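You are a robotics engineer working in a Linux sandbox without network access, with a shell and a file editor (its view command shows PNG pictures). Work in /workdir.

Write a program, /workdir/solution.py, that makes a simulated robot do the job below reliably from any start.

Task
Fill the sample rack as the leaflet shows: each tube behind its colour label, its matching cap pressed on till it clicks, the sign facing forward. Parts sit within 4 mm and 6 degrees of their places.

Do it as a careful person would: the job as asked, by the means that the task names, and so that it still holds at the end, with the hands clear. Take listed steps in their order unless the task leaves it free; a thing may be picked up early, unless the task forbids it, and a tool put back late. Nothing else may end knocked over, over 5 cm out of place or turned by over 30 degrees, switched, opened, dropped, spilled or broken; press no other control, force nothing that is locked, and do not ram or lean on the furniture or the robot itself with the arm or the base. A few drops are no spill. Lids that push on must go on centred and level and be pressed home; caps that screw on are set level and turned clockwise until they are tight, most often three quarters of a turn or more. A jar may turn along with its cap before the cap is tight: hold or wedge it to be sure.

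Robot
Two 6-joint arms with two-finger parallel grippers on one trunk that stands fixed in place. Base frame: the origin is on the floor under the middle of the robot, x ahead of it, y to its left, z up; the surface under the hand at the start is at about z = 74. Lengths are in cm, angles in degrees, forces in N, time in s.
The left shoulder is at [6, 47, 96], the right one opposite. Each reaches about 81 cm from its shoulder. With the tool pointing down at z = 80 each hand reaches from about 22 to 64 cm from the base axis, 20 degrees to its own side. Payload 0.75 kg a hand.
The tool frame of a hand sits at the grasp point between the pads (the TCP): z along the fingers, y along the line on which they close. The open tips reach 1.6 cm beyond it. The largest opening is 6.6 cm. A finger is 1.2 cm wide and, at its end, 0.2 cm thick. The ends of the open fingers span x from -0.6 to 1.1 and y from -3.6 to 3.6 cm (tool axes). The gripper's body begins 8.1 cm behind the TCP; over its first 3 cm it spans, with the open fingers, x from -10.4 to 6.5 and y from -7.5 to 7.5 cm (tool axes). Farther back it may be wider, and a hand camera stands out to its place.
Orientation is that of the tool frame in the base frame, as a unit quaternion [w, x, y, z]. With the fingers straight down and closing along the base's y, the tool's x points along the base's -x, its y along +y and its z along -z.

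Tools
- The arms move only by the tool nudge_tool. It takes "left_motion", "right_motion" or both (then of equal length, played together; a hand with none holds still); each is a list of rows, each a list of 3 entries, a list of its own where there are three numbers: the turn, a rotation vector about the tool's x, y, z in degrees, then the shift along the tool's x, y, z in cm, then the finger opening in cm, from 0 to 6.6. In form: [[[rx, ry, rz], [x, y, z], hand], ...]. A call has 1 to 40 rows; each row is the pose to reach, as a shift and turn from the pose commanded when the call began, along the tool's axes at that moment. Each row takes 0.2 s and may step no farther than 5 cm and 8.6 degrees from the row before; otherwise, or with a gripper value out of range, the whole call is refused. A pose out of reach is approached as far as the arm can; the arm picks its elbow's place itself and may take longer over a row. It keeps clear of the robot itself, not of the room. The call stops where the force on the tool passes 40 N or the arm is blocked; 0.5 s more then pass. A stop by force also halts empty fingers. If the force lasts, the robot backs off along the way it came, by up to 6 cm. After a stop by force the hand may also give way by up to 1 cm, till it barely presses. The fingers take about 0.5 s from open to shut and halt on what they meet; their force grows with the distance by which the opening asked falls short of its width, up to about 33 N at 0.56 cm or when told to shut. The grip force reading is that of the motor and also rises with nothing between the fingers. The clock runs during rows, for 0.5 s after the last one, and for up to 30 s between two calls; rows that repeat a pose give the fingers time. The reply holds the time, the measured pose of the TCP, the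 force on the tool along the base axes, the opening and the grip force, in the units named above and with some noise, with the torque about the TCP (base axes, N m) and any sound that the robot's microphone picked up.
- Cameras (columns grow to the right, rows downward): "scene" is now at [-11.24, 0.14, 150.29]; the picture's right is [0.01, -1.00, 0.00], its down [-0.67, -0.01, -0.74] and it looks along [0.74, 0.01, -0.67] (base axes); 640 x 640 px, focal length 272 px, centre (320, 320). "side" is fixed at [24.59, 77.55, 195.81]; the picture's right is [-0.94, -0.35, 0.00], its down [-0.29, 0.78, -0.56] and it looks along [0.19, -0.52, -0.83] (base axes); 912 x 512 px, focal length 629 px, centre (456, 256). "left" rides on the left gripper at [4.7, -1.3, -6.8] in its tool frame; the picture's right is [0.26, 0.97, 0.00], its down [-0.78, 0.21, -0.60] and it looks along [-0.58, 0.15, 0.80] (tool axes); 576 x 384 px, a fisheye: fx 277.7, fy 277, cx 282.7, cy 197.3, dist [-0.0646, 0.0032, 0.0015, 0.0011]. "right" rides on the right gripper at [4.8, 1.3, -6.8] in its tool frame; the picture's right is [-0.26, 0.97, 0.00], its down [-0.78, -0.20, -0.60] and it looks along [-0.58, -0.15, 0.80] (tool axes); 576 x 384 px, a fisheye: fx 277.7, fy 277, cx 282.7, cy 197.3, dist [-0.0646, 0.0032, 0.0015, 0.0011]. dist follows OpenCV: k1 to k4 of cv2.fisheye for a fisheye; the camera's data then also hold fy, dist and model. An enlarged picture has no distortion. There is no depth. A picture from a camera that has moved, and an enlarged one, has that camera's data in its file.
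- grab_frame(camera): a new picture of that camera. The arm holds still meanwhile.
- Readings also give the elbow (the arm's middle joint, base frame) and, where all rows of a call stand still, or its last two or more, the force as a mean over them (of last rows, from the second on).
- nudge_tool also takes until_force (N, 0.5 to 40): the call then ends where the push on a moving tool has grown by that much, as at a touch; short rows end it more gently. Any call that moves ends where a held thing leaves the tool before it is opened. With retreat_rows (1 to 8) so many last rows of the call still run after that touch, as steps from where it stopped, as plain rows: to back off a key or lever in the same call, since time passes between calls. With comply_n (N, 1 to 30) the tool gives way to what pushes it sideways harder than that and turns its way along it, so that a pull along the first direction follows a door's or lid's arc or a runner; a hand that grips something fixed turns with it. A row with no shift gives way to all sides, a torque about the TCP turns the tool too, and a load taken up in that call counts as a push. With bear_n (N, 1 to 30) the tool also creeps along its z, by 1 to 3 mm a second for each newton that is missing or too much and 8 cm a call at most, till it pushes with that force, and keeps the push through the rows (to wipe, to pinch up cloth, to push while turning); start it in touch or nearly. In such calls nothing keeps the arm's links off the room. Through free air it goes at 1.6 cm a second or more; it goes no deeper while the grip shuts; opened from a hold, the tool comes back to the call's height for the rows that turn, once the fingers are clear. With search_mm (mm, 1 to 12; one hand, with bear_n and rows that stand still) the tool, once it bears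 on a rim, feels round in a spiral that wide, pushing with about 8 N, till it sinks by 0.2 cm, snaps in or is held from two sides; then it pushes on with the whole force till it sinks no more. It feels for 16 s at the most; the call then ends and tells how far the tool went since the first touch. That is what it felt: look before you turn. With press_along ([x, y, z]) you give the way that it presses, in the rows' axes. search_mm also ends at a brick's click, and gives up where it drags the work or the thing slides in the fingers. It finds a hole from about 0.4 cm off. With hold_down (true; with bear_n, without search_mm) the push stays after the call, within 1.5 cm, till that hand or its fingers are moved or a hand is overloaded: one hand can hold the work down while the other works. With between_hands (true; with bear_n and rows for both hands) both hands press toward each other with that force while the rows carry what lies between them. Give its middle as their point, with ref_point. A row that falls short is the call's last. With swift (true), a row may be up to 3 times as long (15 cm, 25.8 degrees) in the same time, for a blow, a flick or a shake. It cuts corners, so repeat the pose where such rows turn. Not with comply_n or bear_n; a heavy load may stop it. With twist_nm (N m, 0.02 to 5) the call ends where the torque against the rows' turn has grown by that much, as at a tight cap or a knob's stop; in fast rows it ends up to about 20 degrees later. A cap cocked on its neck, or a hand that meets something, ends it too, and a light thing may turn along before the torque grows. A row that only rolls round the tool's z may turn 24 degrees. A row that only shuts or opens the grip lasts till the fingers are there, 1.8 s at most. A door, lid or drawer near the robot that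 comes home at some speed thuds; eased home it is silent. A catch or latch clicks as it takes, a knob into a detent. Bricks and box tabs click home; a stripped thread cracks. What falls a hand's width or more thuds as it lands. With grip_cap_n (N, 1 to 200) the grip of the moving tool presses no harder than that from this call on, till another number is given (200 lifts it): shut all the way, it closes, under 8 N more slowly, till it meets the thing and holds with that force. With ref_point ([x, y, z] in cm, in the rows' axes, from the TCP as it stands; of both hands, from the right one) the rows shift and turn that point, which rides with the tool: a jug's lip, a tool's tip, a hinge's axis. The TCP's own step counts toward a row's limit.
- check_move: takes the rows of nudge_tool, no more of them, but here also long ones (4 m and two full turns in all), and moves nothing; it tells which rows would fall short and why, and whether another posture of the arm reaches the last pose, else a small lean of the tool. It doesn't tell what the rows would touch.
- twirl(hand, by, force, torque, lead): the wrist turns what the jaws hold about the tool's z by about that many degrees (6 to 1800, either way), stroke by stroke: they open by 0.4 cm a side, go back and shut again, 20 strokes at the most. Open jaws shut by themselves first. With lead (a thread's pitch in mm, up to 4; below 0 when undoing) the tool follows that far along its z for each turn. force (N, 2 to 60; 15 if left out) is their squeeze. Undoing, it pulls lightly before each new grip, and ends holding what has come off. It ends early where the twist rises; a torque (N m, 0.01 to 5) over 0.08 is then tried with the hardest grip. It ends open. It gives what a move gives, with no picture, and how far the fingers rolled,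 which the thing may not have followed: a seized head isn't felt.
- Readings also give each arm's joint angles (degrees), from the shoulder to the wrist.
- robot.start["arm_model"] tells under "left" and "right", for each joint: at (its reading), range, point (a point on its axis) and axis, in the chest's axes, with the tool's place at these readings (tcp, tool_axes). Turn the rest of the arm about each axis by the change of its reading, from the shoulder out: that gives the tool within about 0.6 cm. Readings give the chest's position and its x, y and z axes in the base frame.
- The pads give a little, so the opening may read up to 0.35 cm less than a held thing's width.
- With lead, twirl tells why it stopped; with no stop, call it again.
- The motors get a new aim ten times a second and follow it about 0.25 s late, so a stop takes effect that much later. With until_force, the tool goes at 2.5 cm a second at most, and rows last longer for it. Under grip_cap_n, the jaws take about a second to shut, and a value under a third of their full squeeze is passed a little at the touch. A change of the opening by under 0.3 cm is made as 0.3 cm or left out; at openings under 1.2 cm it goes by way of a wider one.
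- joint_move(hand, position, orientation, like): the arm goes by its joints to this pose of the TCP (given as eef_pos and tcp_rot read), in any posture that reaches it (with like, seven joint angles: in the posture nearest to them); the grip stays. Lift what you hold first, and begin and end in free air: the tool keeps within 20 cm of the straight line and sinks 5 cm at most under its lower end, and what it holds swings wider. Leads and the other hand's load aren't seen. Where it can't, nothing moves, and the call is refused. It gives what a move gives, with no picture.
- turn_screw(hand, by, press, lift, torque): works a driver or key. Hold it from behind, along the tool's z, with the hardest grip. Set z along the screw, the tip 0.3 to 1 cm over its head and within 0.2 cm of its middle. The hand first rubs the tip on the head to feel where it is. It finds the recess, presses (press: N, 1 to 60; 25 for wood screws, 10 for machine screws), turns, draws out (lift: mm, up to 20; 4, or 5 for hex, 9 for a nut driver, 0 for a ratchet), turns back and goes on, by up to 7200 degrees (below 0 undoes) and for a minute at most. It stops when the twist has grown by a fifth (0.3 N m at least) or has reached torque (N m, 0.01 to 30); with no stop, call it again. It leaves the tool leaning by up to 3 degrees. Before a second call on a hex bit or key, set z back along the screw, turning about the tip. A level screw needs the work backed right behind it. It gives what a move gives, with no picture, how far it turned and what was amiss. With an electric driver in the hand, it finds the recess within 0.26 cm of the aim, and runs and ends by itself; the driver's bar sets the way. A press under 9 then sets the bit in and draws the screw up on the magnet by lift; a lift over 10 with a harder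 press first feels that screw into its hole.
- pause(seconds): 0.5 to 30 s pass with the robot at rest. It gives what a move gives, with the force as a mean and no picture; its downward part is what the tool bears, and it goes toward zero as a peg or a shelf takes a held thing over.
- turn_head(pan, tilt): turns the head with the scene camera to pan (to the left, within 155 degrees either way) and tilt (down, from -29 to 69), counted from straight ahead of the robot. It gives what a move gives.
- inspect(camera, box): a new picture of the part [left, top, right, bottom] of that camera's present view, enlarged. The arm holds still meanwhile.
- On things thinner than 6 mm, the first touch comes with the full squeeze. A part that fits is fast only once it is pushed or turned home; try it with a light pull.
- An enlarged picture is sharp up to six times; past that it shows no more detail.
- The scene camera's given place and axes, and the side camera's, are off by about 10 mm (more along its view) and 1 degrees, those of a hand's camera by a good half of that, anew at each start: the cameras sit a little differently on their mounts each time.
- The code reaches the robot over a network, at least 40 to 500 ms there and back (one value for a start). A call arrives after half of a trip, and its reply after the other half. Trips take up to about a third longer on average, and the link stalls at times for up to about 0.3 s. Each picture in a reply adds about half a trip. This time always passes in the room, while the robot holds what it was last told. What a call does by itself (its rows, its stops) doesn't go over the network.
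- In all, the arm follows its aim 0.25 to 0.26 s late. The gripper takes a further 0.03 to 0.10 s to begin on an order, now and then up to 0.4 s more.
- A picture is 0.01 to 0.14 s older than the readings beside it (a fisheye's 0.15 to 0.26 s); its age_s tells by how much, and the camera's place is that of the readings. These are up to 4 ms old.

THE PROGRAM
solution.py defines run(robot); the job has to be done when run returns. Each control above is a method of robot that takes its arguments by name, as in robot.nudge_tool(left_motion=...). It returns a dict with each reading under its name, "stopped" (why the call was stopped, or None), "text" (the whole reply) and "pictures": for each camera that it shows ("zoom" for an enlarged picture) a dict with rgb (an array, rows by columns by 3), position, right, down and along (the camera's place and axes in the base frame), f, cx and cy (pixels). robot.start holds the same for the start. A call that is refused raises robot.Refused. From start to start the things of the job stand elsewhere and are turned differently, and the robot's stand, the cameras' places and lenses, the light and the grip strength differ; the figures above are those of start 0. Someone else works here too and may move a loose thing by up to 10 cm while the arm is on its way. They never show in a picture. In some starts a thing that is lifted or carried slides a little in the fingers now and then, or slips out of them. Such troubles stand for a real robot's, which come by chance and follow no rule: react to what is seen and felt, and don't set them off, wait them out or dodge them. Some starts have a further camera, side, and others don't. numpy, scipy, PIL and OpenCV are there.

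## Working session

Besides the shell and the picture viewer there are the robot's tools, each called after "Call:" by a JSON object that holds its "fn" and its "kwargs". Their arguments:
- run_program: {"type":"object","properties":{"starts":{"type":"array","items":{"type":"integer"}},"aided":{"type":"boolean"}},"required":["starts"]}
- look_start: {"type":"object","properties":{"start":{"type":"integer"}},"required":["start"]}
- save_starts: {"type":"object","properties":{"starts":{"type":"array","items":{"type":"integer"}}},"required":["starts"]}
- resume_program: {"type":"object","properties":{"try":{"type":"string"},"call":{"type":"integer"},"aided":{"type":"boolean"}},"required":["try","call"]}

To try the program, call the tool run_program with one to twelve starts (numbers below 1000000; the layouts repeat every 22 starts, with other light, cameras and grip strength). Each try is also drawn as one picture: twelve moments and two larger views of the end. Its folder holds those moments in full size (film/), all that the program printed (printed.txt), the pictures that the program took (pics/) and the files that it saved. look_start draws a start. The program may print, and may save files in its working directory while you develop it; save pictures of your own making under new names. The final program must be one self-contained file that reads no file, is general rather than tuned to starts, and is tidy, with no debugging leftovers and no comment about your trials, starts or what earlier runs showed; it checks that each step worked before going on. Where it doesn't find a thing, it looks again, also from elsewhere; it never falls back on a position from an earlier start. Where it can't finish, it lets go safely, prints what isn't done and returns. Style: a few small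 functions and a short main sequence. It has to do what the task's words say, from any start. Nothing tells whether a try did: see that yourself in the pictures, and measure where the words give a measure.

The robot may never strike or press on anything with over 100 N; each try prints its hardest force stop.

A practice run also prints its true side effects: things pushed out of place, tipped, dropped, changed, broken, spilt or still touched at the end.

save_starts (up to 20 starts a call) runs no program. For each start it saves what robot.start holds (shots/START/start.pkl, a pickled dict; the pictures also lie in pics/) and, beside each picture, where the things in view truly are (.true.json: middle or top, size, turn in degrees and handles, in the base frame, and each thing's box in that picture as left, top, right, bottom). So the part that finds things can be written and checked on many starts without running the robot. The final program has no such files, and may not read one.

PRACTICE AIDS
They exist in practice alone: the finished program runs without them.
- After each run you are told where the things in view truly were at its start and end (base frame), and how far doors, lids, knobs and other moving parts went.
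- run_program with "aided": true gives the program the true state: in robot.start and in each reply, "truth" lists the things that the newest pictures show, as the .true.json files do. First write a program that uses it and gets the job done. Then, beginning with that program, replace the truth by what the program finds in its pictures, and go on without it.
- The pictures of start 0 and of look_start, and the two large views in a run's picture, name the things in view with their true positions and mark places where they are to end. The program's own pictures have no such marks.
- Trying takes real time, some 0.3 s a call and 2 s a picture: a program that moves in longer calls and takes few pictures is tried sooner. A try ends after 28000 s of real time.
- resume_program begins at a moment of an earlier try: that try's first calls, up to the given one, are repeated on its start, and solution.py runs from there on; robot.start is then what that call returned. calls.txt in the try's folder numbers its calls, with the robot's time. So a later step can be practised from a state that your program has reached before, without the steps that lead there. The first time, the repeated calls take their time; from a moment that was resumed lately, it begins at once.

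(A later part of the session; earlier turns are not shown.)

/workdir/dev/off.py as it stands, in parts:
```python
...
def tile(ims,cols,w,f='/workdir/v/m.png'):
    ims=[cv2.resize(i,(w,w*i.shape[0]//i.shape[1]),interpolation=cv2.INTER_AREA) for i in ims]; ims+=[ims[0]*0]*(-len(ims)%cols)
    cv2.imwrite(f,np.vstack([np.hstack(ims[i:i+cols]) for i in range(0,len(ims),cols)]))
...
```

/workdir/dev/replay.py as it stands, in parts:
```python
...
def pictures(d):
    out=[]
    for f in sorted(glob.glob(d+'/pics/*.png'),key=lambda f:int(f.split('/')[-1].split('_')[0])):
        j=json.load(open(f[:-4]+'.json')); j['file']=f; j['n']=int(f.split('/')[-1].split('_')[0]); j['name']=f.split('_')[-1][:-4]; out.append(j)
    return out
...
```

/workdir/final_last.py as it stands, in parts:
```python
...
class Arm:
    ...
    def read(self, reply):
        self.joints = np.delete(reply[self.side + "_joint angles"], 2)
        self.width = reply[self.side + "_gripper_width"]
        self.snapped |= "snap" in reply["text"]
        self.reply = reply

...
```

```bash
cd /workdir && cat src/i_parts.py; cat dev/replay.py dev/dbg.py dev/tr.py; cat runs/060_start165/printed.txt
```

```text
# ---------------------------------------------------------------- tubes and caps

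# The lean, and steps of: its share, the way sideways, the height over the rim, the push beyond that.
HOOKS = {
    "tube": (12, [(1, 0.45, 0.9, 0), (1, 0.45, 0, 0.4), (1, -0.5, 0, 0.5), (0, -0.5, -0.2, 0.5), (0, 0, -0.8, 0.5)]),
    "cap": (20, [(1, -0.55, 1.1, 0), (1, -0.55, 0.1, 0.1), (1, 1.2, 0, 0.2), (0, 1, -0.2, 0.5), (0, 0, -0.8, 0.5)])}
# From try to try: how far across the lean the aim lies beside the rim's middle, and how firm the push is.
TRIES = [(-0.05, 1), (-0.2, 1.1), (0.1, 1.2), (-0.15, 1.3)]


def check_unmoved(bench, view):
    """Raises a mishap if a close view shows that a part or the rack has been moved."""
    for part in bench.loose(bench.tubes + bench.caps):
        middles = apply(part.pose, lattice([(-1.5, -1.5, part.height / 2), (1.5, 1.5, part.height / 2)], 0.5))
        shown = evidence(view, part, probes(view, part, middles, Z), []).max()
        trace('shown', part, shown)
        if not part.doubts and shown < -0.5:
            raise part.doubt("has been moved")
    if not bench.rack.doubts and len(view.trace(bench.rack_edges, bench.rack.pose, 18)[0]) > 40:
        bench.rack_from(view, 0.35)


def locate(bench, view, part, within):
    """Sets a part's place on the table from a close view; it should lie within some way of its last place."""
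    def outline(eye):
        return part.outline(eye, {BLACK: GREY} if part.kind == "tube" else {})

    check_unmoved(bench, view)
    guess = align(view, outline, part.pose, np.eye(4), [0, 0, 0, span(2.5, 0.25), span(2.5, 0.25), 0], 3)[1]
    pose, support, _ = fit([view], outline, guess, [0, 0, 0, 1, 1, 0], reaches=(6, 4, 3, 2, 2), grain=2)
    trace('locate', part, pose, support)
    if support < 0.35 or not part.doubts and norm((pose - part.pose)[:3, 3]) > within:
        raise part.doubt("is not where it was")
    part.pose = pose


def measure_hold(hand):
    """Measures anew how a part sits in the fingers, where it may have slid; gives the view."""
    part, view = hand.load, hand.look()
    pinch, first = shift(GRIPS[part.kind][0] * Z), hand.pose @ hand.first_hold
    turns = span(8, 1) if part.kind == "tube" else 0
    unmoved = align(view, part.outline, first, pinch, [0, span(1, 1), 0, 0, 0, span(0.1, 0.1)], 3)[0]
    score, guess = align(view, part.outline, first, pinch, [0, turns, 0, 0, 0, span(1.3, 0.1) - 0.9], 3)
    pose, support, _ = fit([view], part.outline, guess, [0, 2.5, 0, 0.15, 0, 0.3], pinch, (5, 4, 3, 2, 2, 2), 2)
    moved = support > 0.4 and (part.kind == "cap" or score > unmoved + 4.5)
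    hand.hold = inverse(hand.pose) @ pose if moved else hand.first_hold
    trace('hold', hand, pose, support, score - unmoved)
    return view


def check_grip(hand, part):
    if abs(hand.width - 2 * part.radius + 0.15) > 0.3:
        raise Mishap(f"the {part.name} is not in the fingers")


def pick(bench, hand, part, grasp, hold):
    aside = shift(-part.pose[:3, 3]) @ grasp
    hand.opening = OPEN
    bench.go_above(hand, grasp)
    locate(bench, hand.look(), part, 2.2)
    hand.move(shift(part.pose[:3, 3] + 3.5 * Z) @ aside, 1.5)
    locate(bench, hand.look(), part, 0.6)
    hand.move(shift(part.pose[:3, 3]) @ aside, 0.5)
    hand.settle(shift(part.pose[:3, 3]) @ aside)
    hand.grip(0)
    check_grip(hand, part)
    hand.load, hand.hold, hand.first_hold = part, hold, hold
    part.doubts, bench.rack.doubts = [], []
    measure_hold(hand)
    bench.rise(hand)


def release(bench, hand):
    hand.relax()
    hand.load.pose = shift((hand.pose @ hand.hold)[:3, 3])
    hand.grip(RELEASE)
    hand.load = None
    bench.rise(hand)


def carry(bench, hand, places, things):
    """Brings the held part high above the first of some places that the hand can get at; gives its pose there."""
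    for place in places:
        cost, pose = best_turn(hand, place, hand.first_hold, RELEASE, things)
        if cost < np.inf:
            bench.go_above(hand, pose)
            return pose @ hand.first_hold
    raise Mishap(f"there is no room to set the {hand.load.name} down")


def set_down(bench, hand):
    part = hand.load
    place = carry(bench, hand, free_places(bench, hand, part), bench.things())
    measure_hold(hand)
    pose = place @ inverse(hand.hold)
    hand.move(shift(3 * Z) @ pose)
    hand.move(shift(0.6 * Z) @ pose, 1)
    hand.settle(shift(0.6 * Z) @ pose, hand.hold[:3, 3], within=0.25)
    hand.move(shift(-0.4 * hand.softness() * Z) @ pose, 0.25, free=False)
    release(bench, hand)
    part.pose[2, 3] = TABLE


def take(bench, part, places=None, depth=0):
    """Picks a part up so that it can be set at one of two places, one for each hand; first makes room for that."""
    things = bench.things(part, bench.tubes[part.layer] if bench.tubes[part.layer].done else None)
    choice = choose_grasp(bench, part, places or [free_places(bench, hand, part)[0] for hand in bench.hands], things)
    if choice:
        bench.park(*[hand for hand in bench.hands if hand is not choice[0]])
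        pick(bench, choice[0], part, *choice[1:])
        return choice[0]
    others = bench.loose([other for other in bench.tubes + bench.caps if other is not part])
    if depth > 3 or not (places or others):
        raise part.doubt("is out of reach")
    bulk = apply(part.pose, part.hull(2))
    blocker = part if places else min(others, key=lambda other: other.distance(bulk).min() - other.height)
    set_down(bench, take(bench, blocker, None, depth + 1))
    return take(bench, part, places, depth + 1)


def thread_in(hand, keys, point):
    """Leads a point of the held thing, slowly and in touch, through some poses."""
    tool = shift(-point) @ inverse(hand.hold)
    hand.move(shift(1.5 * Z) @ keys[0] @ tool)
    hand.move(keys[0] @ tool, 1)
    hand.settle(keys[0] @ tool, apply(hand.hold, point))
    trace('hover', hand, keys[-1])
    path = []
    for start, end in zip(keys, keys[1:]):
        change = untwist(inverse(start) @ end)
        count = int(max(norm(change[:3]) / 2, norm(change[3:]) / 0.25)) + 1
        path += [hand.solve(between(start, end, (i + 1) / count) @ tool) for i in range(count)]
    hand.follow(path, free=False)
    trace('in', hand, keys[-1])


def sunk(hand, rim):
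    return rim[2, 3] - (hand.pose @ hand.hold)[2, 3]


def tilt_in(hand, rim, things, firm):
    """Hooks the held tube's edge into, or the cap's over, a rim and rights it; tells whether it has entered."""
    def keys(lean):
        return [rim @ frame(turn(X, share * lean), [0, np.sign(lean) * y, z - firm * push])
                for share, y, z, push in steps]

    def cost(lean):
        poses = [key @ inverse(hand.hold) for key in keys(lean)[:3]]
        return min(strain(hand, poses, hand.width, things), 2 * TIGHT) - abs(lean) - 0.01 * hand.margin(poses[0])

    most, steps = HOOKS[hand.load.kind]
    thread_in(hand, keys(min(most * np.array([1, -1, 0.8, -0.8, 0.6, -0.6]), key=cost)), 0 * Z)
    return hand.snapped or sunk(hand, rim) > 0.58


def slide_home(hand, rim):
    """Lowers the held tube to the bottom of its hole."""
    depth = SEAT_DEPTHS["tube"]
    hand.move(shift(-(depth + 0.4 * hand.softness()) * Z) @ rim @ inverse(hand.hold), 0.25, free=False)
    trace('press', hand, rim)
    return sunk(hand, rim) > depth - 0.8


def press_home(hand, rim):
    """Presses the held cap straight down, harder and harder, till it snaps, jams or slides in the fingers."""
    x, y = (rim + hand.pose @ hand.hold)[:2, 3] / 2
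    for _ in range(9):
        jammed = hand.reply["stopped"] or hand.reply[hand.side + "_ft_force"][2] > 28
        if hand.snapped or jammed or sunk(hand, rim) > SEAT_DEPTHS["cap"] + 0.5:
            break
        hand.push(frame(rim[:3, :3], [x, y, (hand.pose @ hand.hold)[2, 3]]) @ inverse(hand.hold), force=5)
        trace('press', hand, shift(-1.1 * Z) @ rim)
    return hand.snapped


def check_seated(bench, part):
    if not any(bench.in_place(part, view) for view in itertools.islice(bench.overviews(), 3)):
        raise Mishap(f"the {part.name} is not to be seen in its place")


def place_part(bench, part):
    """Sets a tube into its hole or presses a cap onto its tube; a cap that misses is to be taken anew."""
    place, depth = shift(apply(bench.rack.pose, part.seat)), SEAT_DEPTHS[part.kind]
    hand = take(bench, part, [place] * 2)
    things, hand.snapped = bench.things(bench.tubes[part.layer]), False
    finish, tries = (slide_home, TRIES) if part.kind == "tube" else (press_home, [TRIES[hand.mishaps % len(TRIES)]])
    for aside, firm in tries:
        pose = carry(bench, hand, [place], things)
        check_grip(hand, part)
        bench.rack_from(measure_hold(hand))
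        hand.move(shift(7 * Z) @ pose @ inverse(hand.hold))
        rim = frame(pose[:3, :3], apply(bench.rack_from(measure_hold(hand)), part.seat)) @ shift([aside, 0, depth])
        check_grip(hand, part)
        if norm((hand.hold - hand.first_hold)[:3, 3]) > 1.6:
            raise Mishap(f"the {part.name} has slid in the fingers")
        if tilt_in(hand, rim, things, firm * hand.softness()) and finish(hand, rim):
            release(bench, hand)
            return check_seated(bench, part)
    raise Mishap(f"the {part.name} does not go home")
exec(open('dev/off.py').read())
def pictures(d):
    out=[]
    for f in sorted(glob.glob(d+'/pics/*.png'),key=lambda f:int(f.split('/')[-1].split('_')[0])):
        j=json.load(open(f[:-4]+'.json')); j['file']=f; j['n']=int(f.split('/')[-1].split('_')[0]); j['name']=f.split('_')[-1][:-4]; out.append(j)
    return out
def rgb(j): return {**j,'rgb':cv2.imread(j['file'])[...,::-1]}


# ---- development only
import pickle, builtins, warnings, time, traceback
warnings.simplefilter('ignore')
np.set_printoptions(precision=2,suppress=True,linewidth=220)
_F=open('out.txt','w'); LOG=[]; KEEP=False
def say(*a): builtins.print(*a,file=_F); _F.flush()
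class Spy:
    def __init__(s,robot):
        s._r=robot; s.start=robot.start; s.Refused=robot.Refused; s.n=0; s.truth={}; s._keep('start',{},robot.start)
    def _keep(s,name,kw,r):
        d={k:v for k,v in r.items() if k not in('pictures',)}
        d['call']=name; d['n']=s.n; d['kw']={k:v for k,v in kw.items() if 'motion' not in k}
        d['pictures']={c:{**p,'rgb':cv2.imencode('.png',p['rgb'][...,::-1])[1]} if KEEP else {k:v for k,v in p.items() if k!='rgb'} for c,p in r.get('pictures',{}).items()}
        s.truth.update({t['name']:t for t in r.get('truth',[])})
        LOG.append(d); s.last=r
    def __getattr__(s,name):
        def f(**kw):
            if s.n>2200: raise SystemError('too many calls')
            r=getattr(s._r,name)(**kw); s.n+=1; s._keep(name,kw,r); return r
        return f
def save(): pickle.dump(LOG,open('log.pkl','wb'))
def extra(r):
    known=('time_s','left_','right_','chest','head','left joints','right joints','stops so')
    return ' | '.join(l for l in r['text'].split('\n') if not l.startswith(known))
def show(a,tag,goal=None):
    r=a.reply; e=''
    if goal is not None:
        d=untwist(a.pose@inverse(goal)); e=f'err {a.pose[:3,3]-goal[:3,3]} {d[:3]}'
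    say(f"#{a.robot.n} {r['time_s']:.1f} {tag} {a.side[0]}",a.pose[:3,3],e,'u',a.aim-a.joints,'f',np.array(r[a.side+'_ft_force']),'w',a.width,r['stopped'] or '',extra(r))
KNOWN={34.0:0}
CAL={19:([1.23,0.59,-0.2,-4.16,0.26,-0.73],[-0.88,-0.02,-0.54,2.69,0.08,-0.53]),11:([1.54,-0.16,0.36,-3.45,-2.8,-0.15],[-0.58,-0.15,0.04,1.61,-0.08,-0.7]),7:([-0.95,-0.15,-0.44,2.46,0.38,0.16],[-1.18,-0.19,0.46,2.95,-0.29,1.13])}
def setup(robot):
    robot=Spy(robot); A=Arm(robot,'left'),Arm(robot,'right')
    x=robot.truth['sample rack']['centre'][0]; n={53.7:19,56.2:11,54.4:7}[x]
    for a,c in zip(A,CAL[n]):
        a.offset=np.array(c); a.anchor(); a.travel(frame(leaning(0,0),[30,45*a.sign,105]))
    robot.grab_frame(camera='scene')
    return robot,A
def tr(robot,name):
    t=robot.truth[name]; return t['centre'],t.get('tilt'),t['foot_top_z'],t['yaw']
def rack_pose(robot):
    t=robot.truth['sample rack']; return frame(turn(Z,t['yaw']),[*t['centre'][:2],74])
def zoom(robot,a,box=(90,0,490,240)): return robot.inspect(camera=a.side,box=list(box))
def about(p,R): return shift(p)@frame(R)@shift(-np.array(p))
def scene_zoom(robot,H,h):
    v=robot.start['pictures']['scene']; d=np.array(H)-v['position']; w=[v['cx']+v['f']*d@v['right']/(d@v['along']),v['cy']+v['f']*d@v['down']/(d@v['along'])]
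    return robot.inspect(camera='scene',box=[int(w[0]-h),int(w[1]-h),int(w[0]+h),int(w[1]+h)])
_view_init=View.__init__
def _logged_init(self,picture,pose,white=None,hand=None,opening=0):
    _view_init(self,picture,pose,white,hand,opening); self.n=LOG[-1]['n']; LOG[-1]['view']=(pose,self.white,hand,opening)
View.__init__=_logged_init
ROBOT=None
def print(*a): say('!!',f'#{ROBOT.n}',*a); builtins.print(*a) if 'Not' in str(a[0]) else None
def tname(p):
    if p.name=='sign': return 'header sign'
    c,k=p.name.split(); return f'{c} button tube' if k=='tube' else f'{c} tube cap'
def tpose(t): return frame(turn(Z,t['yaw']),[*t['centre'][:2],t['foot_top_z'][0]])
def f2(v): return '['+' '.join(f'{x:.2f}' for x in np.ravel(v))+']'
def true_rel(hand,seat):
    """the held part's true foot relative to the true hole, in the seat's axes"""
    T=ROBOT.truth; t=T.get(tname(hand.load))
    if not t: return ''
    H=apply(tpose(T['sample rack']),hand.load.seat)
    c=np.array(t['centre']); foot=c-(hand.pose@hand.hold)[:3,2]*hand.load.height/2
    return 'true '+f2(seat[:3,:3].T@(foot-H))+f" tilt {t.get('tilt')}"
def trace(tag,*a):
    R=ROBOT; head=f'#{R.n} {tag}'; T=R.truth
    if tag=='step':
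        global BENCH; BENCH=a[0]
        LOG[-1]['state']=dump(a[0]); save()
        say(f'#{R.n} ==',a[1].__name__,*[x.name for x in a[2] if hasattr(x,'name')],'play',*[f2((h.play-JOINT_PLAY)[:,1:3]) for h in a[0].hands])
    elif tag=='track':
        if a[0]<.8: say(head,f2(a[0]))
    elif tag=='shown':
        if a[1]<-.2: say(head,a[0].name,f2(a[1]))
    elif tag=='near':
        if a[0]>20: say(head,a[0],f2(a[1]))
    elif tag=='trouble':
        if not isinstance(a[0],Mishap): say('!! Error',traceback.format_exc())
    elif tag=='seated':
        p,pose,s,seat=a; LOG[-1]['note']=('seated',p.name,pose); t=T.get(tname(p)); say(head,p.name,f2((pose-seat)[:3,3]),f'sup {s:.2f}',t and (t['centre'],t.get('tilt')))
    elif tag=='sign':
        pose,s=a; LOG[-1]['note']=('sign',pose); t=T.get('header sign',{}); say(head,f2(apply(pose,4.75*Z)),f'yaw {bearing(pose[:3,0]):.1f} lean {angle(pose[:3,2],Z):.1f} sup {s:.2f}',t.get('centre'),t.get('yaw'),t.get('tilt'))
    elif tag in('tip','stood','regrip'):
        h,goal=a; t=T.get('header sign',{}); say(head,f2(h.pose[:3,3]-goal[:3,3]) if tag=='tip' else f2((h.pose@h.hold)[:3,3]-goal[:3,3]),h.reply[h.side+'_ft_force'],'w',h.width,t.get('centre'),t.get('yaw'),t.get('tilt'),(h.reply['stopped'] or '')[:70],extra(h.reply)[:60])
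    elif tag=='signhold':
        h=a[0]; G=inverse(h.hold); say(head,f2(G[:3,3]),f'lean {angle(G[:3,2],-Z):.1f}')
    elif tag in('hover','in') and a[0].load.name=='sign':
        h,seat=a; seat=seat@shift([10*h.sign,.25,0]); P=inverse(seat)@h.pose@h.hold; t=T.get('header sign',{}); k=T.get('sample rack',{})
        say(head,f2(untwist(P)),'true',f2(apply(inverse(tpose(k)),t['centre'])-SLOT-2.95*Z) if t and k else '',t.get('tilt'),t.get('yaw'),k.get('centre'),k.get('yaw'),h.reply[h.side+'_ft_force'],(h.reply['stopped'] or '')[:70],extra(h.reply)[:60])
    elif tag=='survey':
        b=a[0]; K=tpose(T['sample rack']) if 'sample rack' in T else b.rack.pose; bad=[]
        for p in b.tubes+b.caps:
            t=T.get(tname(p))
            if t and (norm(p.pose[:2,3]-t['centre'][:2])>2 or (t.get('tilt') or 0)>5): bad.append(f"{p.name} {f2(p.pose[:3,3])} true {t['centre']} tilt {t.get('tilt')}")
        say(head,len(b.views),'rack',f2(b.rack.pose[:2,3]),f'{bearing(b.rack.pose[:3,0]):.1f}','true',f2(K[:2,3]),f'{bearing(K[:3,0]):.0f}',*bad)
    elif tag=='locate':
        p,pose,s=a; t=T.get(tname(p)); LOG[-1]['note']=('locate',p.name,pose)
        say(head,p.name,f2(pose[:2,3]),'moved',f2(pose[:2,3]-p.pose[:2,3]),f'sup {s:.2f}','vs true '+f2(pose[:2,3]-t['centre'][:2]) if t else '')
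    elif tag=='hold':
        h,pose,s=a[:3]; LOG[-1]['note']=('hold',h.load.name,h.hold,pose); t=T.get(tname(h.load)); P=h.pose@h.hold; k=shift(GRIPS[h.load.kind][0]*Z); d=untwist(inverse(h.pose@h.first_hold@k)@pose@k)
        say(head,h.side[0],h.load.name,f'tilt {angle(h.hold[:3,2],-Z):.0f} w {h.width}','fit',f2(d[[1,3,5]]),f'sup {s:.2f} gain {a[3]:.1f}','true-mine '+f2(P[:3,:3].T@(t['centre']-apply(P,h.load.height/2*Z)))+f" tilt {t.get('tilt')} vs {angle(P[:3,2],Z):.0f}" if t else '')
    elif tag=='rack': LOG[-1]['note']=('rack',a[0]); say(head,f2(a[0][:3,3]),f'yaw {bearing(a[0][:3,0]):.1f} lean {angle(a[0][:3,2],Z):.1f} sup {a[1]:.2f}')
    elif tag in('hover','in','press'):
        h,seat=a; seat=frame(seat[:3,:3],[*seat[:2,3],apply(BENCH.rack.pose,h.load.seat)[2]]); P=inverse(seat)@h.pose@h.hold
        say(head,f2(P[:3,3]),f'lean {angle(P[:3,2],Z):.0f}',true_rel(h,seat),h.reply[h.side+'_ft_force'],(h.reply['stopped'] or '')[:70],extra(h.reply)[:60])
    elif tag=='pin':
        h,goal=a; t=T.get('sample rack',{}); say(head,h.side[0],f'tilt {angle(goal[:3,2],-Z):.0f}',f2(h.pose[:3,3]-goal[:3,3]),h.reply[h.side+'_ft_force'],t.get('centre'),t.get('yaw'),t.get('tilt'),(h.reply['stopped'] or '')[:70])
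    else: say(head,*[f2(x) if isinstance(x,np.ndarray) else x for x in a])
def dump(b):
    cp=lambda o,*no:pickle.loads(pickle.dumps({k:v for k,v in vars(o).items() if k not in no}))
    return dict(hands=[{**cp(h,'robot','load','reply','body'),'load':h.load and h.load.name} for h in b.hands],head={**cp(b.head,'robot','whole'),'whole':{**b.head.whole,'rgb':[0]*640}},
        things=[cp(t) for t in [b.rack,b.sign,b.foot,*b.tubes,*b.caps]],rest=cp(b,'hands','head','rack','sign','foot','tubes','caps','views','robot'))
def restore(robot,S):
    b=Bench.__new__(Bench); vars(b).update(S['rest']); b.views=[]; b.robot=robot
    def mk(c,d):
        o=c.__new__(c); vars(o).update(d); return o
    th=[mk(Part if 'kind' in d else Thing,{'doubts':[],**d}) for d in S['things']]; b.rack,b.sign,b.foot=th[:3]; b.tubes,b.caps=th[3:11],th[11:]
    b.head=mk(Head,{**S['head'],'robot':robot}); b.hands=[mk(Hand,{**d,'robot':robot}) for d in S['hands']]
    for h in b.hands:
        h.load=next((t for t in th if t.name==h.load),None); h.body=np.vstack([lattice(k,2.2) for k in HAND_BLOCKS+[h.nominal_mount[:3,3]+np.outer([-1.7,1.7],X+Y+Z)]])
        h.reply={'stopped':None,'text':''}; h.adrift=True; h.mishaps=0; h.first_hold=getattr(h,'first_hold',None)
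    return b
STATE=None
def resumed(robot):
    b=restore(robot,STATE)
    if b.tubes[0].seat is None: insist(b,set_up_rack)
    print('Not done' if not fill_rack(b) else 'The rack is filled.')
_run=run
def run(robot):
    global ROBOT
    ROBOT=Spy(robot)
    try: (resumed if STATE else _run)(ROBOT)
    except Exception: say(traceback.format_exc()); builtins.print('CRASH')
    save()
_run2=run
def run(robot):
    import resource
    _run2(robot); open('mem.txt','w').write(f'{resource.getrusage(0).ru_maxrss/1e3:.0f} MB {time.process_time():.0f} s\n')
the pink cap has been moved
the yellow cap has been moved
the orange tube is not where it was
the orange tube is not where it was
the orange tube is not where it was
could not find the orange tube, pink cap
could not find the pink cap
could not find the orange tube, pink cap
could not find the orange tube, pink cap
could not find the orange tube, pink cap
Not done: orange tube, purple tube, black tube, red tube, blue tube, yellow tube, green cap, pink cap, orange cap, purple cap, black cap, red cap, blue cap, yellow cap, sign
```

```bash
cd /workdir && ls runs/060_start165/pics | grep png | tr '\n' ' ' | cut -c1-2600; echo; grep -n inspect runs/060_start165/calls.txt | awk '{printf "%s:%s ", $1,$2}' | cut -c1-3000; echo; cat dev/off.py; cat src/e_cameras.py
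```

```text
000_left.png 000_right.png 000_scene.png 000_side.png 002_scene.png 009_zoom.png 012_zoom.png 015_zoom.png 019_zoom.png 022_zoom.png 026_zoom.png 029_zoom.png 033_zoom.png 035_zoom.png 038_zoom.png 040_zoom.png 045_zoom.png 048_zoom.png 050_zoom.png 053_zoom.png 056_zoom.png 059_zoom.png 061_zoom.png 064_zoom.png 068_zoom.png 069_zoom.png 070_zoom.png 071_zoom.png 074_zoom.png 076_zoom.png 080_zoom.png 085_zoom.png 095_zoom.png 096_zoom.png 097_zoom.png 099_zoom.png 102_zoom.png 106_zoom.png 111_zoom.png 121_zoom.png 122_zoom.png 123_zoom.png 125_zoom.png 133_zoom.png 134_zoom.png 135_zoom.png 138_zoom.png 140_zoom.png 149_zoom.png 150_zoom.png 151_zoom.png 154_zoom.png 156_zoom.png 159_zoom.png 164_zoom.png 174_zoom.png 175_zoom.png 176_zoom.png 179_zoom.png 181_zoom.png 201_zoom.png 202_zoom.png 203_zoom.png 205_zoom.png 207_zoom.png 223_zoom.png 224_zoom.png 225_zoom.png 226_zoom.png 228_zoom.png 230_zoom.png 233_zoom.png 236_zoom.png 239_zoom.png 241_zoom.png 246_zoom.png 248_zoom.png 251_zoom.png 253_zoom.png 255_zoom.png 257_zoom.png 261_zoom.png 262_zoom.png 263_zoom.png 264_zoom.png 265_zoom.png 267_zoom.png 269_zoom.png 274_zoom.png 278_zoom.png 280_zoom.png 291_zoom.png 292_zoom.png 293_zoom.png 294_zoom.png 296_zoom.png 298_zoom.png 302_zoom.png 306_zoom.png 308_zoom.png 322_zoom.png 323_zoom.png 324_zoom.png 325_zoom.png 327_zoom.png 335_zoom.png 336_zoom.png 337_zoom.png 339_zoom.png 346_zoom.png 347_zoom.png 348_zoom.png 351_zoom.png 358_zoom.png 359_zoom.png 360_zoom.png 362_zoom.png 365_zoom.png 368_zoom.png 372_zoom.png 375_zoom.png 378_zoom.png 381_zoom.png 385_zoom.png 388_zoom.png 392_zoom.png 399_zoom.png 400_zoom.png 401_zoom.png 403_zoom.png 406_zoom.png 409_zoom.png 412_zoom.png 415_zoom.png 420_zoom.png 423_zoom.png 426_zoom.png 429_zoom.png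 434_zoom.png 441_zoom.png 442_zoom.png 443_zoom.png 445_zoom.png 448_zoom.png 451_zoom.png 455_zoom.png 458_zoom.png 461_zoom.png 464_zoom.png 467_zoom.png 470_zoom.png 475_zoom.png 482_zoom.png 483_zoom.png 484_zoom.png 486_zoom.png 489_zoom.png 492_zoom.png 496_zoom.png 499_zoom.png 502_zoom.png 505_zoom.png 508_zoom.png 511_zoom.png 516_zoom.png 523_zoom.png 524_zoom.png 525_zoom.png 527_zoom.png 530_zoom.png 533_zoom.png 536_zoom.png 539_zoom.png 544_zoom.png 547_zoom.png 550_zoom.png 553_zoom.png 556_zoom.png 

8:8:12.4 10:10:15.1 13:13:19.8 15:15:26.2 18:18:30.0 21:21:34.2 23:23:38.1 26:26:44.1 28:28:47.4 30:30:50.6 32:32:53.4 36:36:63.7 38:38:66.5 40:40:69.6 42:42:73.4 45:45:77.7 47:47:80.7 49:49:83.9 51:51:86.7 54:54:93.4 55:55:94.2 56:56:94.7 57:57:95.6 59:59:100.8 61:61:104.0 64:64:109.0 68:68:115.9 76:76:130.0 77:77:130.5 78:78:131.0 80:80:135.7 82:82:139.1 86:86:145.2 90:90:152.3 98:98:166.9 99:99:167.5 100:100:168.0 102:102:172.9 109:109:182.8 110:110:183.4 111:111:183.9 113:113:189.0 115:115:192.2 123:123:204.7 124:124:205.3 125:125:205.8 127:127:211.3 129:129:214.8 132:132:219.5 136:136:228.4 145:145:243.8 146:146:244.3 147:147:244.9 149:149:250.2 151:151:252.6 169:169:281.7 170:170:282.2 171:171:282.7 173:173:287.8 175:175:290.2 189:189:313.9 190:190:314.5 191:191:315.0 192:192:315.8 194:194:320.2 196:196:323.2 199:199:327.5 201:201:330.8 204:204:335.7 206:206:339.2 210:210:348.8 212:212:352.2 215:215:356.6 217:217:359.2 219:219:362.5 221:221:366.1 224:224:372.7 225:225:373.4 226:226:373.9 227:227:374.4 228:228:374.9 230:230:379.0 232:232:381.5 236:236:387.9 240:240:394.7 242:242:396.9 252:252:419.1 253:253:419.6 254:254:420.1 255:255:420.7 257:257:424.6 259:259:427.4 262:262:432.1 266:266:439.5 268:268:441.6 281:281:468.6 282:282:469.1 283:283:469.7 284:284:470.2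 286:286:474.6 293:293:484.6 294:294:485.2 295:295:485.7 297:297:490.1 304:304:500.2 305:305:500.7 306:306:501.2 308:308:505.9 315:315:516.1 316:316:516.6 317:317:517.1 319:319:520.0 322:322:525.0 325:325:531.3 328:328:539.1 331:331:546.2 334:334:553.0 337:337:559.2 340:340:564.8 343:343:572.4 347:347:583.4 353:353:595.0 354:354:595.6 355:355:596.1 357:357:599.0 360:360:604.1 363:363:610.4 366:366:618.1 369:369:625.4 373:373:633.2 376:376:639.3 379:379:644.8 382:382:652.5 386:386:663.6 393:393:676.1 394:394:676.6 395:395:677.1 397:397:679.9 400:400:684.8 403:403:691.2 406:406:698.9 409:409:706.3 412:412:713.1 415:415:719.3 418:418:725.0 421:421:732.9 425:425:744.2 432:432:756.8 433:433:757.3 434:434:757.9 436:436:760.8 439:439:765.8 442:442:772.2 445:445:779.9 448:448:787.3 451:451:794.1 454:454:800.3 457:457:805.9 460:460:813.5 464:464:824.5 471:471:837.1 472:472:837.7 473:473:838.3 475:475:841.1 478:478:846.1 481:481:852.5 484:484:860.2 487:487:867.5 491:491:875.4 494:494:881.8 497:497:887.3 500:500:895.0 503:503:905.2 

import sys,pickle,types,glob,json,time,warnings; sys.path.insert(0,'/workdir/dev'); warnings.simplefilter('ignore')
from layouts import layout
exec(''.join(open(f).read() for f in sorted(glob.glob('/workdir/src/*.py'))))
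np.set_printoptions(precision=2,suppress=True,linewidth=220)
_r=types.SimpleNamespace(start=pickle.load(open('/workdir/shots/0/start.pkl','rb')))
L,R=Arm(_r,'left'),Arm(_r,'right')
def about(p,R): return shift(p)@frame(R)@shift(-np.array(p))
def load(run,rgb=True):
    """log entries that have a picture (after the start), with rgb and the last readings"""
    run=run if '/' in run else '/workdir/runs/'+run
    log=pickle.load(open(run+'/log.pkl','rb')); files=[f for f in sorted(glob.glob(run+'/pics/*.png'),key=lambda f:int(f.split('/')[-1].split('_')[0])) if '/000_' not in f]
    out=[]; last=log[0]; truth={}
    for e in log:
        if 'left_eef_pos' in e: last=e
        truth={**truth,**{t['name']:t for t in e.get('truth',[])}}
        if e['n'] and e['pictures']:
            f=files[len(out)]; p=dict(next(iter(e['pictures'].values()))); p['rgb']=cv2.imread(f)[...,::-1] if rgb else None
            out.append(dict(pic=p,camera=e['kw'].get('camera'),call=e['call'],box=e['kw'].get('box'),reply=last,truth=truth,n=e['n'],file=f,view=e.get('view'),note=e.get('note')))
    return log,out
def tpose(t): return frame(turn(Z,t['yaw']),[*t['centre'][:2],t['foot_top_z'][0]])
def sketch(v,outline,pose,k=1,col=(0,255,0),im=None):
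    if im is None: im=cv2.resize(np.uint8(np.clip(v.rgb[...,::-1]*190,0,255)),None,fx=k,fy=k)
    for u in v.trace(outline,pose,0)[1]: cv2.circle(im,tuple(np.round(((u+.5)*k-.5)*8).astype(int)),6,col,-1,cv2.LINE_AA,3)
    return im
def tile(ims,cols,w,f='/workdir/v/m.png'):
    ims=[cv2.resize(i,(w,w*i.shape[0]//i.shape[1]),interpolation=cv2.INTER_AREA) for i in ims]; ims+=[ims[0]*0]*(-len(ims)%cols)
    cv2.imwrite(f,np.vstack([np.hstack(ims[i:i+cols]) for i in range(0,len(ims),cols)]))
def V(p):
    if p['pic']['rgb'] is None: p['pic']['rgb']=cv2.imread(p['file'])[...,::-1]
    return View(p['pic'],*p['view'])
def trace(*a): pass
class FakeRobot:
    start=_r.start
    def turn_head(s,**k): pass
    def grab_frame(s,**k): return {'pictures':{'scene':None}}
def fake_bench(n):
    b=Bench(FakeRobot()); d=layout(n); b.rack.pose=tpose(d['sample rack']); b.sign.pose=b.foot.pose=tpose(d['header sign'])
    for p in b.tubes+b.caps:
        c,k=p.name.split(); t=d.get(f'{c} button tube' if k=='tube' else f'{c} tube cap')
        p.pose=shift([*t['centre'][:2],74]) if t else shift([33,50*(1 if c=='orange' else -1),74])
    b.views=[types.SimpleNamespace(layers={BARE:np.ones((9,9),np.float32)},pixels=lambda p:p[:,:2]*0,sees=lambda p:1)]
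    return b
def part(name): return Part(*name.split())
def crop(im,v,P,k,half):
    c=((v.pixels(P)+.5)*k).astype(int); im=cv2.copyMakeBorder(im,half,half,half,half,cv2.BORDER_CONSTANT); return im[max(c[1],0):,max(c[0],0):][:2*half,:2*half]
def at(run,n,cache={}):
    if run not in cache: cache[run]=load(run,False)[1]
    return next(p for p in cache[run] if p['n']==n)


# ---------------------------------------------------------------- cameras and their calibration

WIDE, FINGERS = [90, 0, 490, 240], [90, 40, 490, 380]
HAND_BLOCKS = [[(-10.4, -7.5, -11), (6.5, 7.5, -8.1)], [(-4.5, -4.5, -24), (4.5, 4.5, -13)]]
OFFSET_SPREAD = np.array([1.5, 0.3, 0.3, 3, 2, 2.5])
SIGHTING_NOISE, STRAY = np.array([0.1, 0.1, 0.1, 0.05, 0.05, 0.05]), 15


def swivel(view, rack, degrees):
    """The rack's pose, turned about the camera by up to some degrees to where the view shows it."""
    turns = span(degrees, degrees / 13)
    return align(view, rack_outline, rack, inverse(rack) @ view.pose, [turns, turns, 2 * turns[9:18], 0, 0, 0], 1.5)[1]


class Hand(Arm):
    """An arm with its camera."""

    def __init__(self, robot, side):
        super().__init__(robot, side)
        self.mount = self.nominal_mount = inverse(self.pose) @ camera_pose(robot.start["pictures"][side])
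        self.white, self.sightings, self.mishaps = None, [], 0
        self.load, self.hold, self.first_hold = None, None, None
        camera = self.mount[:3, 3] + np.outer([-1.7, 1.7], X + Y + Z)
        self.body = np.vstack([lattice(block, 2.2) for block in HAND_BLOCKS + [camera]])

    def points(self, opening):
        """The hand's bulk in the tool frame."""
        depths = np.arange(0, 9.1, 0.75)
        finger = np.array([(x, opening / 2 + y, 1.5 - s) for s in depths for y in (0, 0.2 + 0.44 * s)
                           for x in np.linspace(-0.08 - 0.36 * s, 0.89 + 0.21 * s, 3)])
        return np.vstack([self.body, finger, finger * [1, -1, 1]])

    def whim(self):
        """A chance cost that grows with the mishaps of the present step, so that its poses vary."""
        return self.mishaps ** 2 / 4 * np.random.rand()

    def look(self, box=WIDE):
        picture = self.robot.inspect(camera=self.side, box=box)["pictures"]["zoom"]
        self.joints = self.solve(camera_pose(picture) @ inverse(self.nominal_mount))
        view = View(picture, self.pose @ self.mount, self.white, self.pose, self.width)
        self.white = view.white
        return view

    def find_mount(self):
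        """Finds the camera's true place on the hand from the outline of the fingers."""
        for y, tilt in ((33, -20), (22, -12), (42, -5)):
            self.travel(frame(leaning(0, tilt), [30, self.sign * y, 100]))
            view = self.look(FINGERS)
            view.hand, edges = None, finger_outline(self.width)
            ranges = [0, 0, 0, span(2.1, 0.15), span(2.1, 0.15), span(3.6, 0.2)]
            guess = align(view, lambda eye: edges, self.pose, self.mount, ranges, 3)[1]
            tool, support, _ = fit([view], lambda eye: edges, guess, np.ones(6))
            if support > 0.9:
                self.mount = inverse(tool) @ view.pose
                return
        raise Mishap(f"the {self.side} camera does not show the fingers clearly")

    def viewpoints(self, target, count):
        """Poses above the table that look at a target from postures as unlike as possible."""
        poses = []
        for x, y, z, aside in itertools.product((26, 34, 42, 50), (0, 12, 24, 36), (95, 104), (-25, 0, 25)):
            place = np.array([x, self.sign * y, z])
            sight = target - place
            pose = frame(leaning(bearing(sight), min(angle(sight, -Z) - 12, 42)) @ turn(Z, aside), place)
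            if self.margin(pose) > 5 and 20 < norm(sight) < 42 and abs(self.solve(pose)[3:]).max() < 100:
                poses.append(pose)
        joints, chosen = np.array([self.solve(pose) for pose in poses]), [0]
        while len(chosen) < count:
            chosen.append(norm((joints[:, None] - joints[chosen]) / joints.std(0)).min(1).argmax())
        return [poses[i] for i in sorted(chosen, key=lambda i: joints[i, 0])]

    def sight(self, rack, station):
        """Notes the rack's pose in the camera beside the joint readings; one hole aside, it looks much alike."""
        def fitted(guess):
            return fit([view], rack_outline, guess, [5, 5, 5, 3, 3, 3], reaches=(12, 8, 5, 3, 2, 2))

        view = self.look()
        first = fitted(swivel(view, rack, 9))
        beside = [fitted(first[0] @ shift(way * HOLE_SPACING * X)) for way in (-1, 1)]
        pose, support, information = max(first, *beside, key=lambda found: found[1])
        if support > 0.62:
            scatter = np.linalg.cholesky(np.linalg.inv(information) + np.diag(SIGHTING_NOISE ** 2))
            self.sightings.append((station, self.joints, inverse(view.pose) @ pose, np.linalg.inv(scatter)))


def calibrate(hands, stations):
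    """Sets the joint offsets that make the sightings agree, dropping stray ones; gives the rack at each station."""
    def racks(x):
        return [rack @ twist(np.r_[0, 0, change, 0]) for rack, change in zip(stations, x[12:].reshape(-1, 3))]

    def errors(x):
        poses, offsets = racks(x), x[:12].reshape(2, 6)
        return np.concatenate([(offsets / OFFSET_SPREAD).ravel(), x[12:] / 10] + [
            weight @ untwist(inverse(hand.forward(joints + offset) @ hand.mount @ seen) @ poses[station])
            for hand, offset in zip(hands, offsets) for station, joints, seen, weight in hand.sightings])

    best = least_squares(errors, np.zeros(12 + 3 * len(stations)), loss="soft_l1", ftol=1e-5).x
    misses = norm(errors(best)[len(best):].reshape(-1, 6))
    trace('misses', np.sort(misses)[-3:])
    if misses.max(initial=0) > STRAY:
        hand, index = [(hand, index) for hand in hands for index in range(len(hand.sightings))][misses.argmax()]
        del hand.sightings[index]
        return calibrate(hands, stations)
    hands[0].offset, hands[1].offset = best[:12].reshape(2, 6)
    return racks(best)


class Head:
    """The scene camera."""

    def __init__(self, robot):
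        self.robot, self.correction, self.white = robot, np.eye(4), None
        robot.turn_head(pan=0, tilt=48)
        self.whole = robot.grab_frame(camera="scene")["pictures"]["scene"]

    def look(self, target, radius):
        local = apply(inverse(self.correction @ camera_pose(self.whole)), target)
        middle = local[:2] / local[2] * self.whole["f"] + [self.whole["cx"], self.whole["cy"]]
        half = radius / local[2] * self.whole["f"]
        box = np.clip(np.r_[middle - half, middle + half], 0, len(self.whole["rgb"])).astype(int).tolist()
        picture = self.robot.inspect(camera="scene", box=box)["pictures"]["zoom"]
        view = View(picture, self.correction @ camera_pose(picture), self.white)
        self.white = view.white
        return view

    def adjust(self, view, seen, rack):
        """Corrects the camera's pose from a view that shows the rack near `seen`, while it truly stands at `rack`."""
        seen = swivel(view, seen, 2.6)
        seen = fit([view], rack_outline, seen, [1, 1, 1, 1, 1, 1.5], inverse(seen) @ view.pose)[0]
        self.correction = rack @ inverse(seen) @ self.correction
```

```bash
cd /workdir && cat > t1.py <<'E'
exec(open('dev/replay.py').read())
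def zooms(d):
    ps=[p for p in pictures(d) if p['name']=='zoom']
    calls=[int(l.split()[0]) for l in open(d+'/calls.txt') if 'inspect' in l]
    assert len(ps)==len(calls),(len(ps),len(calls))
    return dict(zip(calls,ps))
def mont(P,ns,cols,w):
    ims=[]
    for n in ns:
        im=cv2.imread(P[n]['file']); h=int(w*.75); s=min(w/im.shape[1],h/im.shape[0]); im=cv2.resize(im,None,fx=s,fy=s,interpolation=cv2.INTER_AREA)
        c=np.zeros((h,w,3),np.uint8); c[:im.shape[0],:im.shape[1]]=im[:h,:w]; cv2.putText(c,str(n),(5,25),0,.8,(0,0,255),2); ims.append(c)
    tile(ims,cols,w)
if __name__=='__main__':
    P=zooms(sys.argv[1]); mont(P,[int(a) for a in sys.argv[4:]],int(sys.argv[2]),int(sys.argv[3]))
E
python t1.py runs/060_start165 3 660 283 286 294 297 305 308 316 319 325
```

```text
(no output)
```

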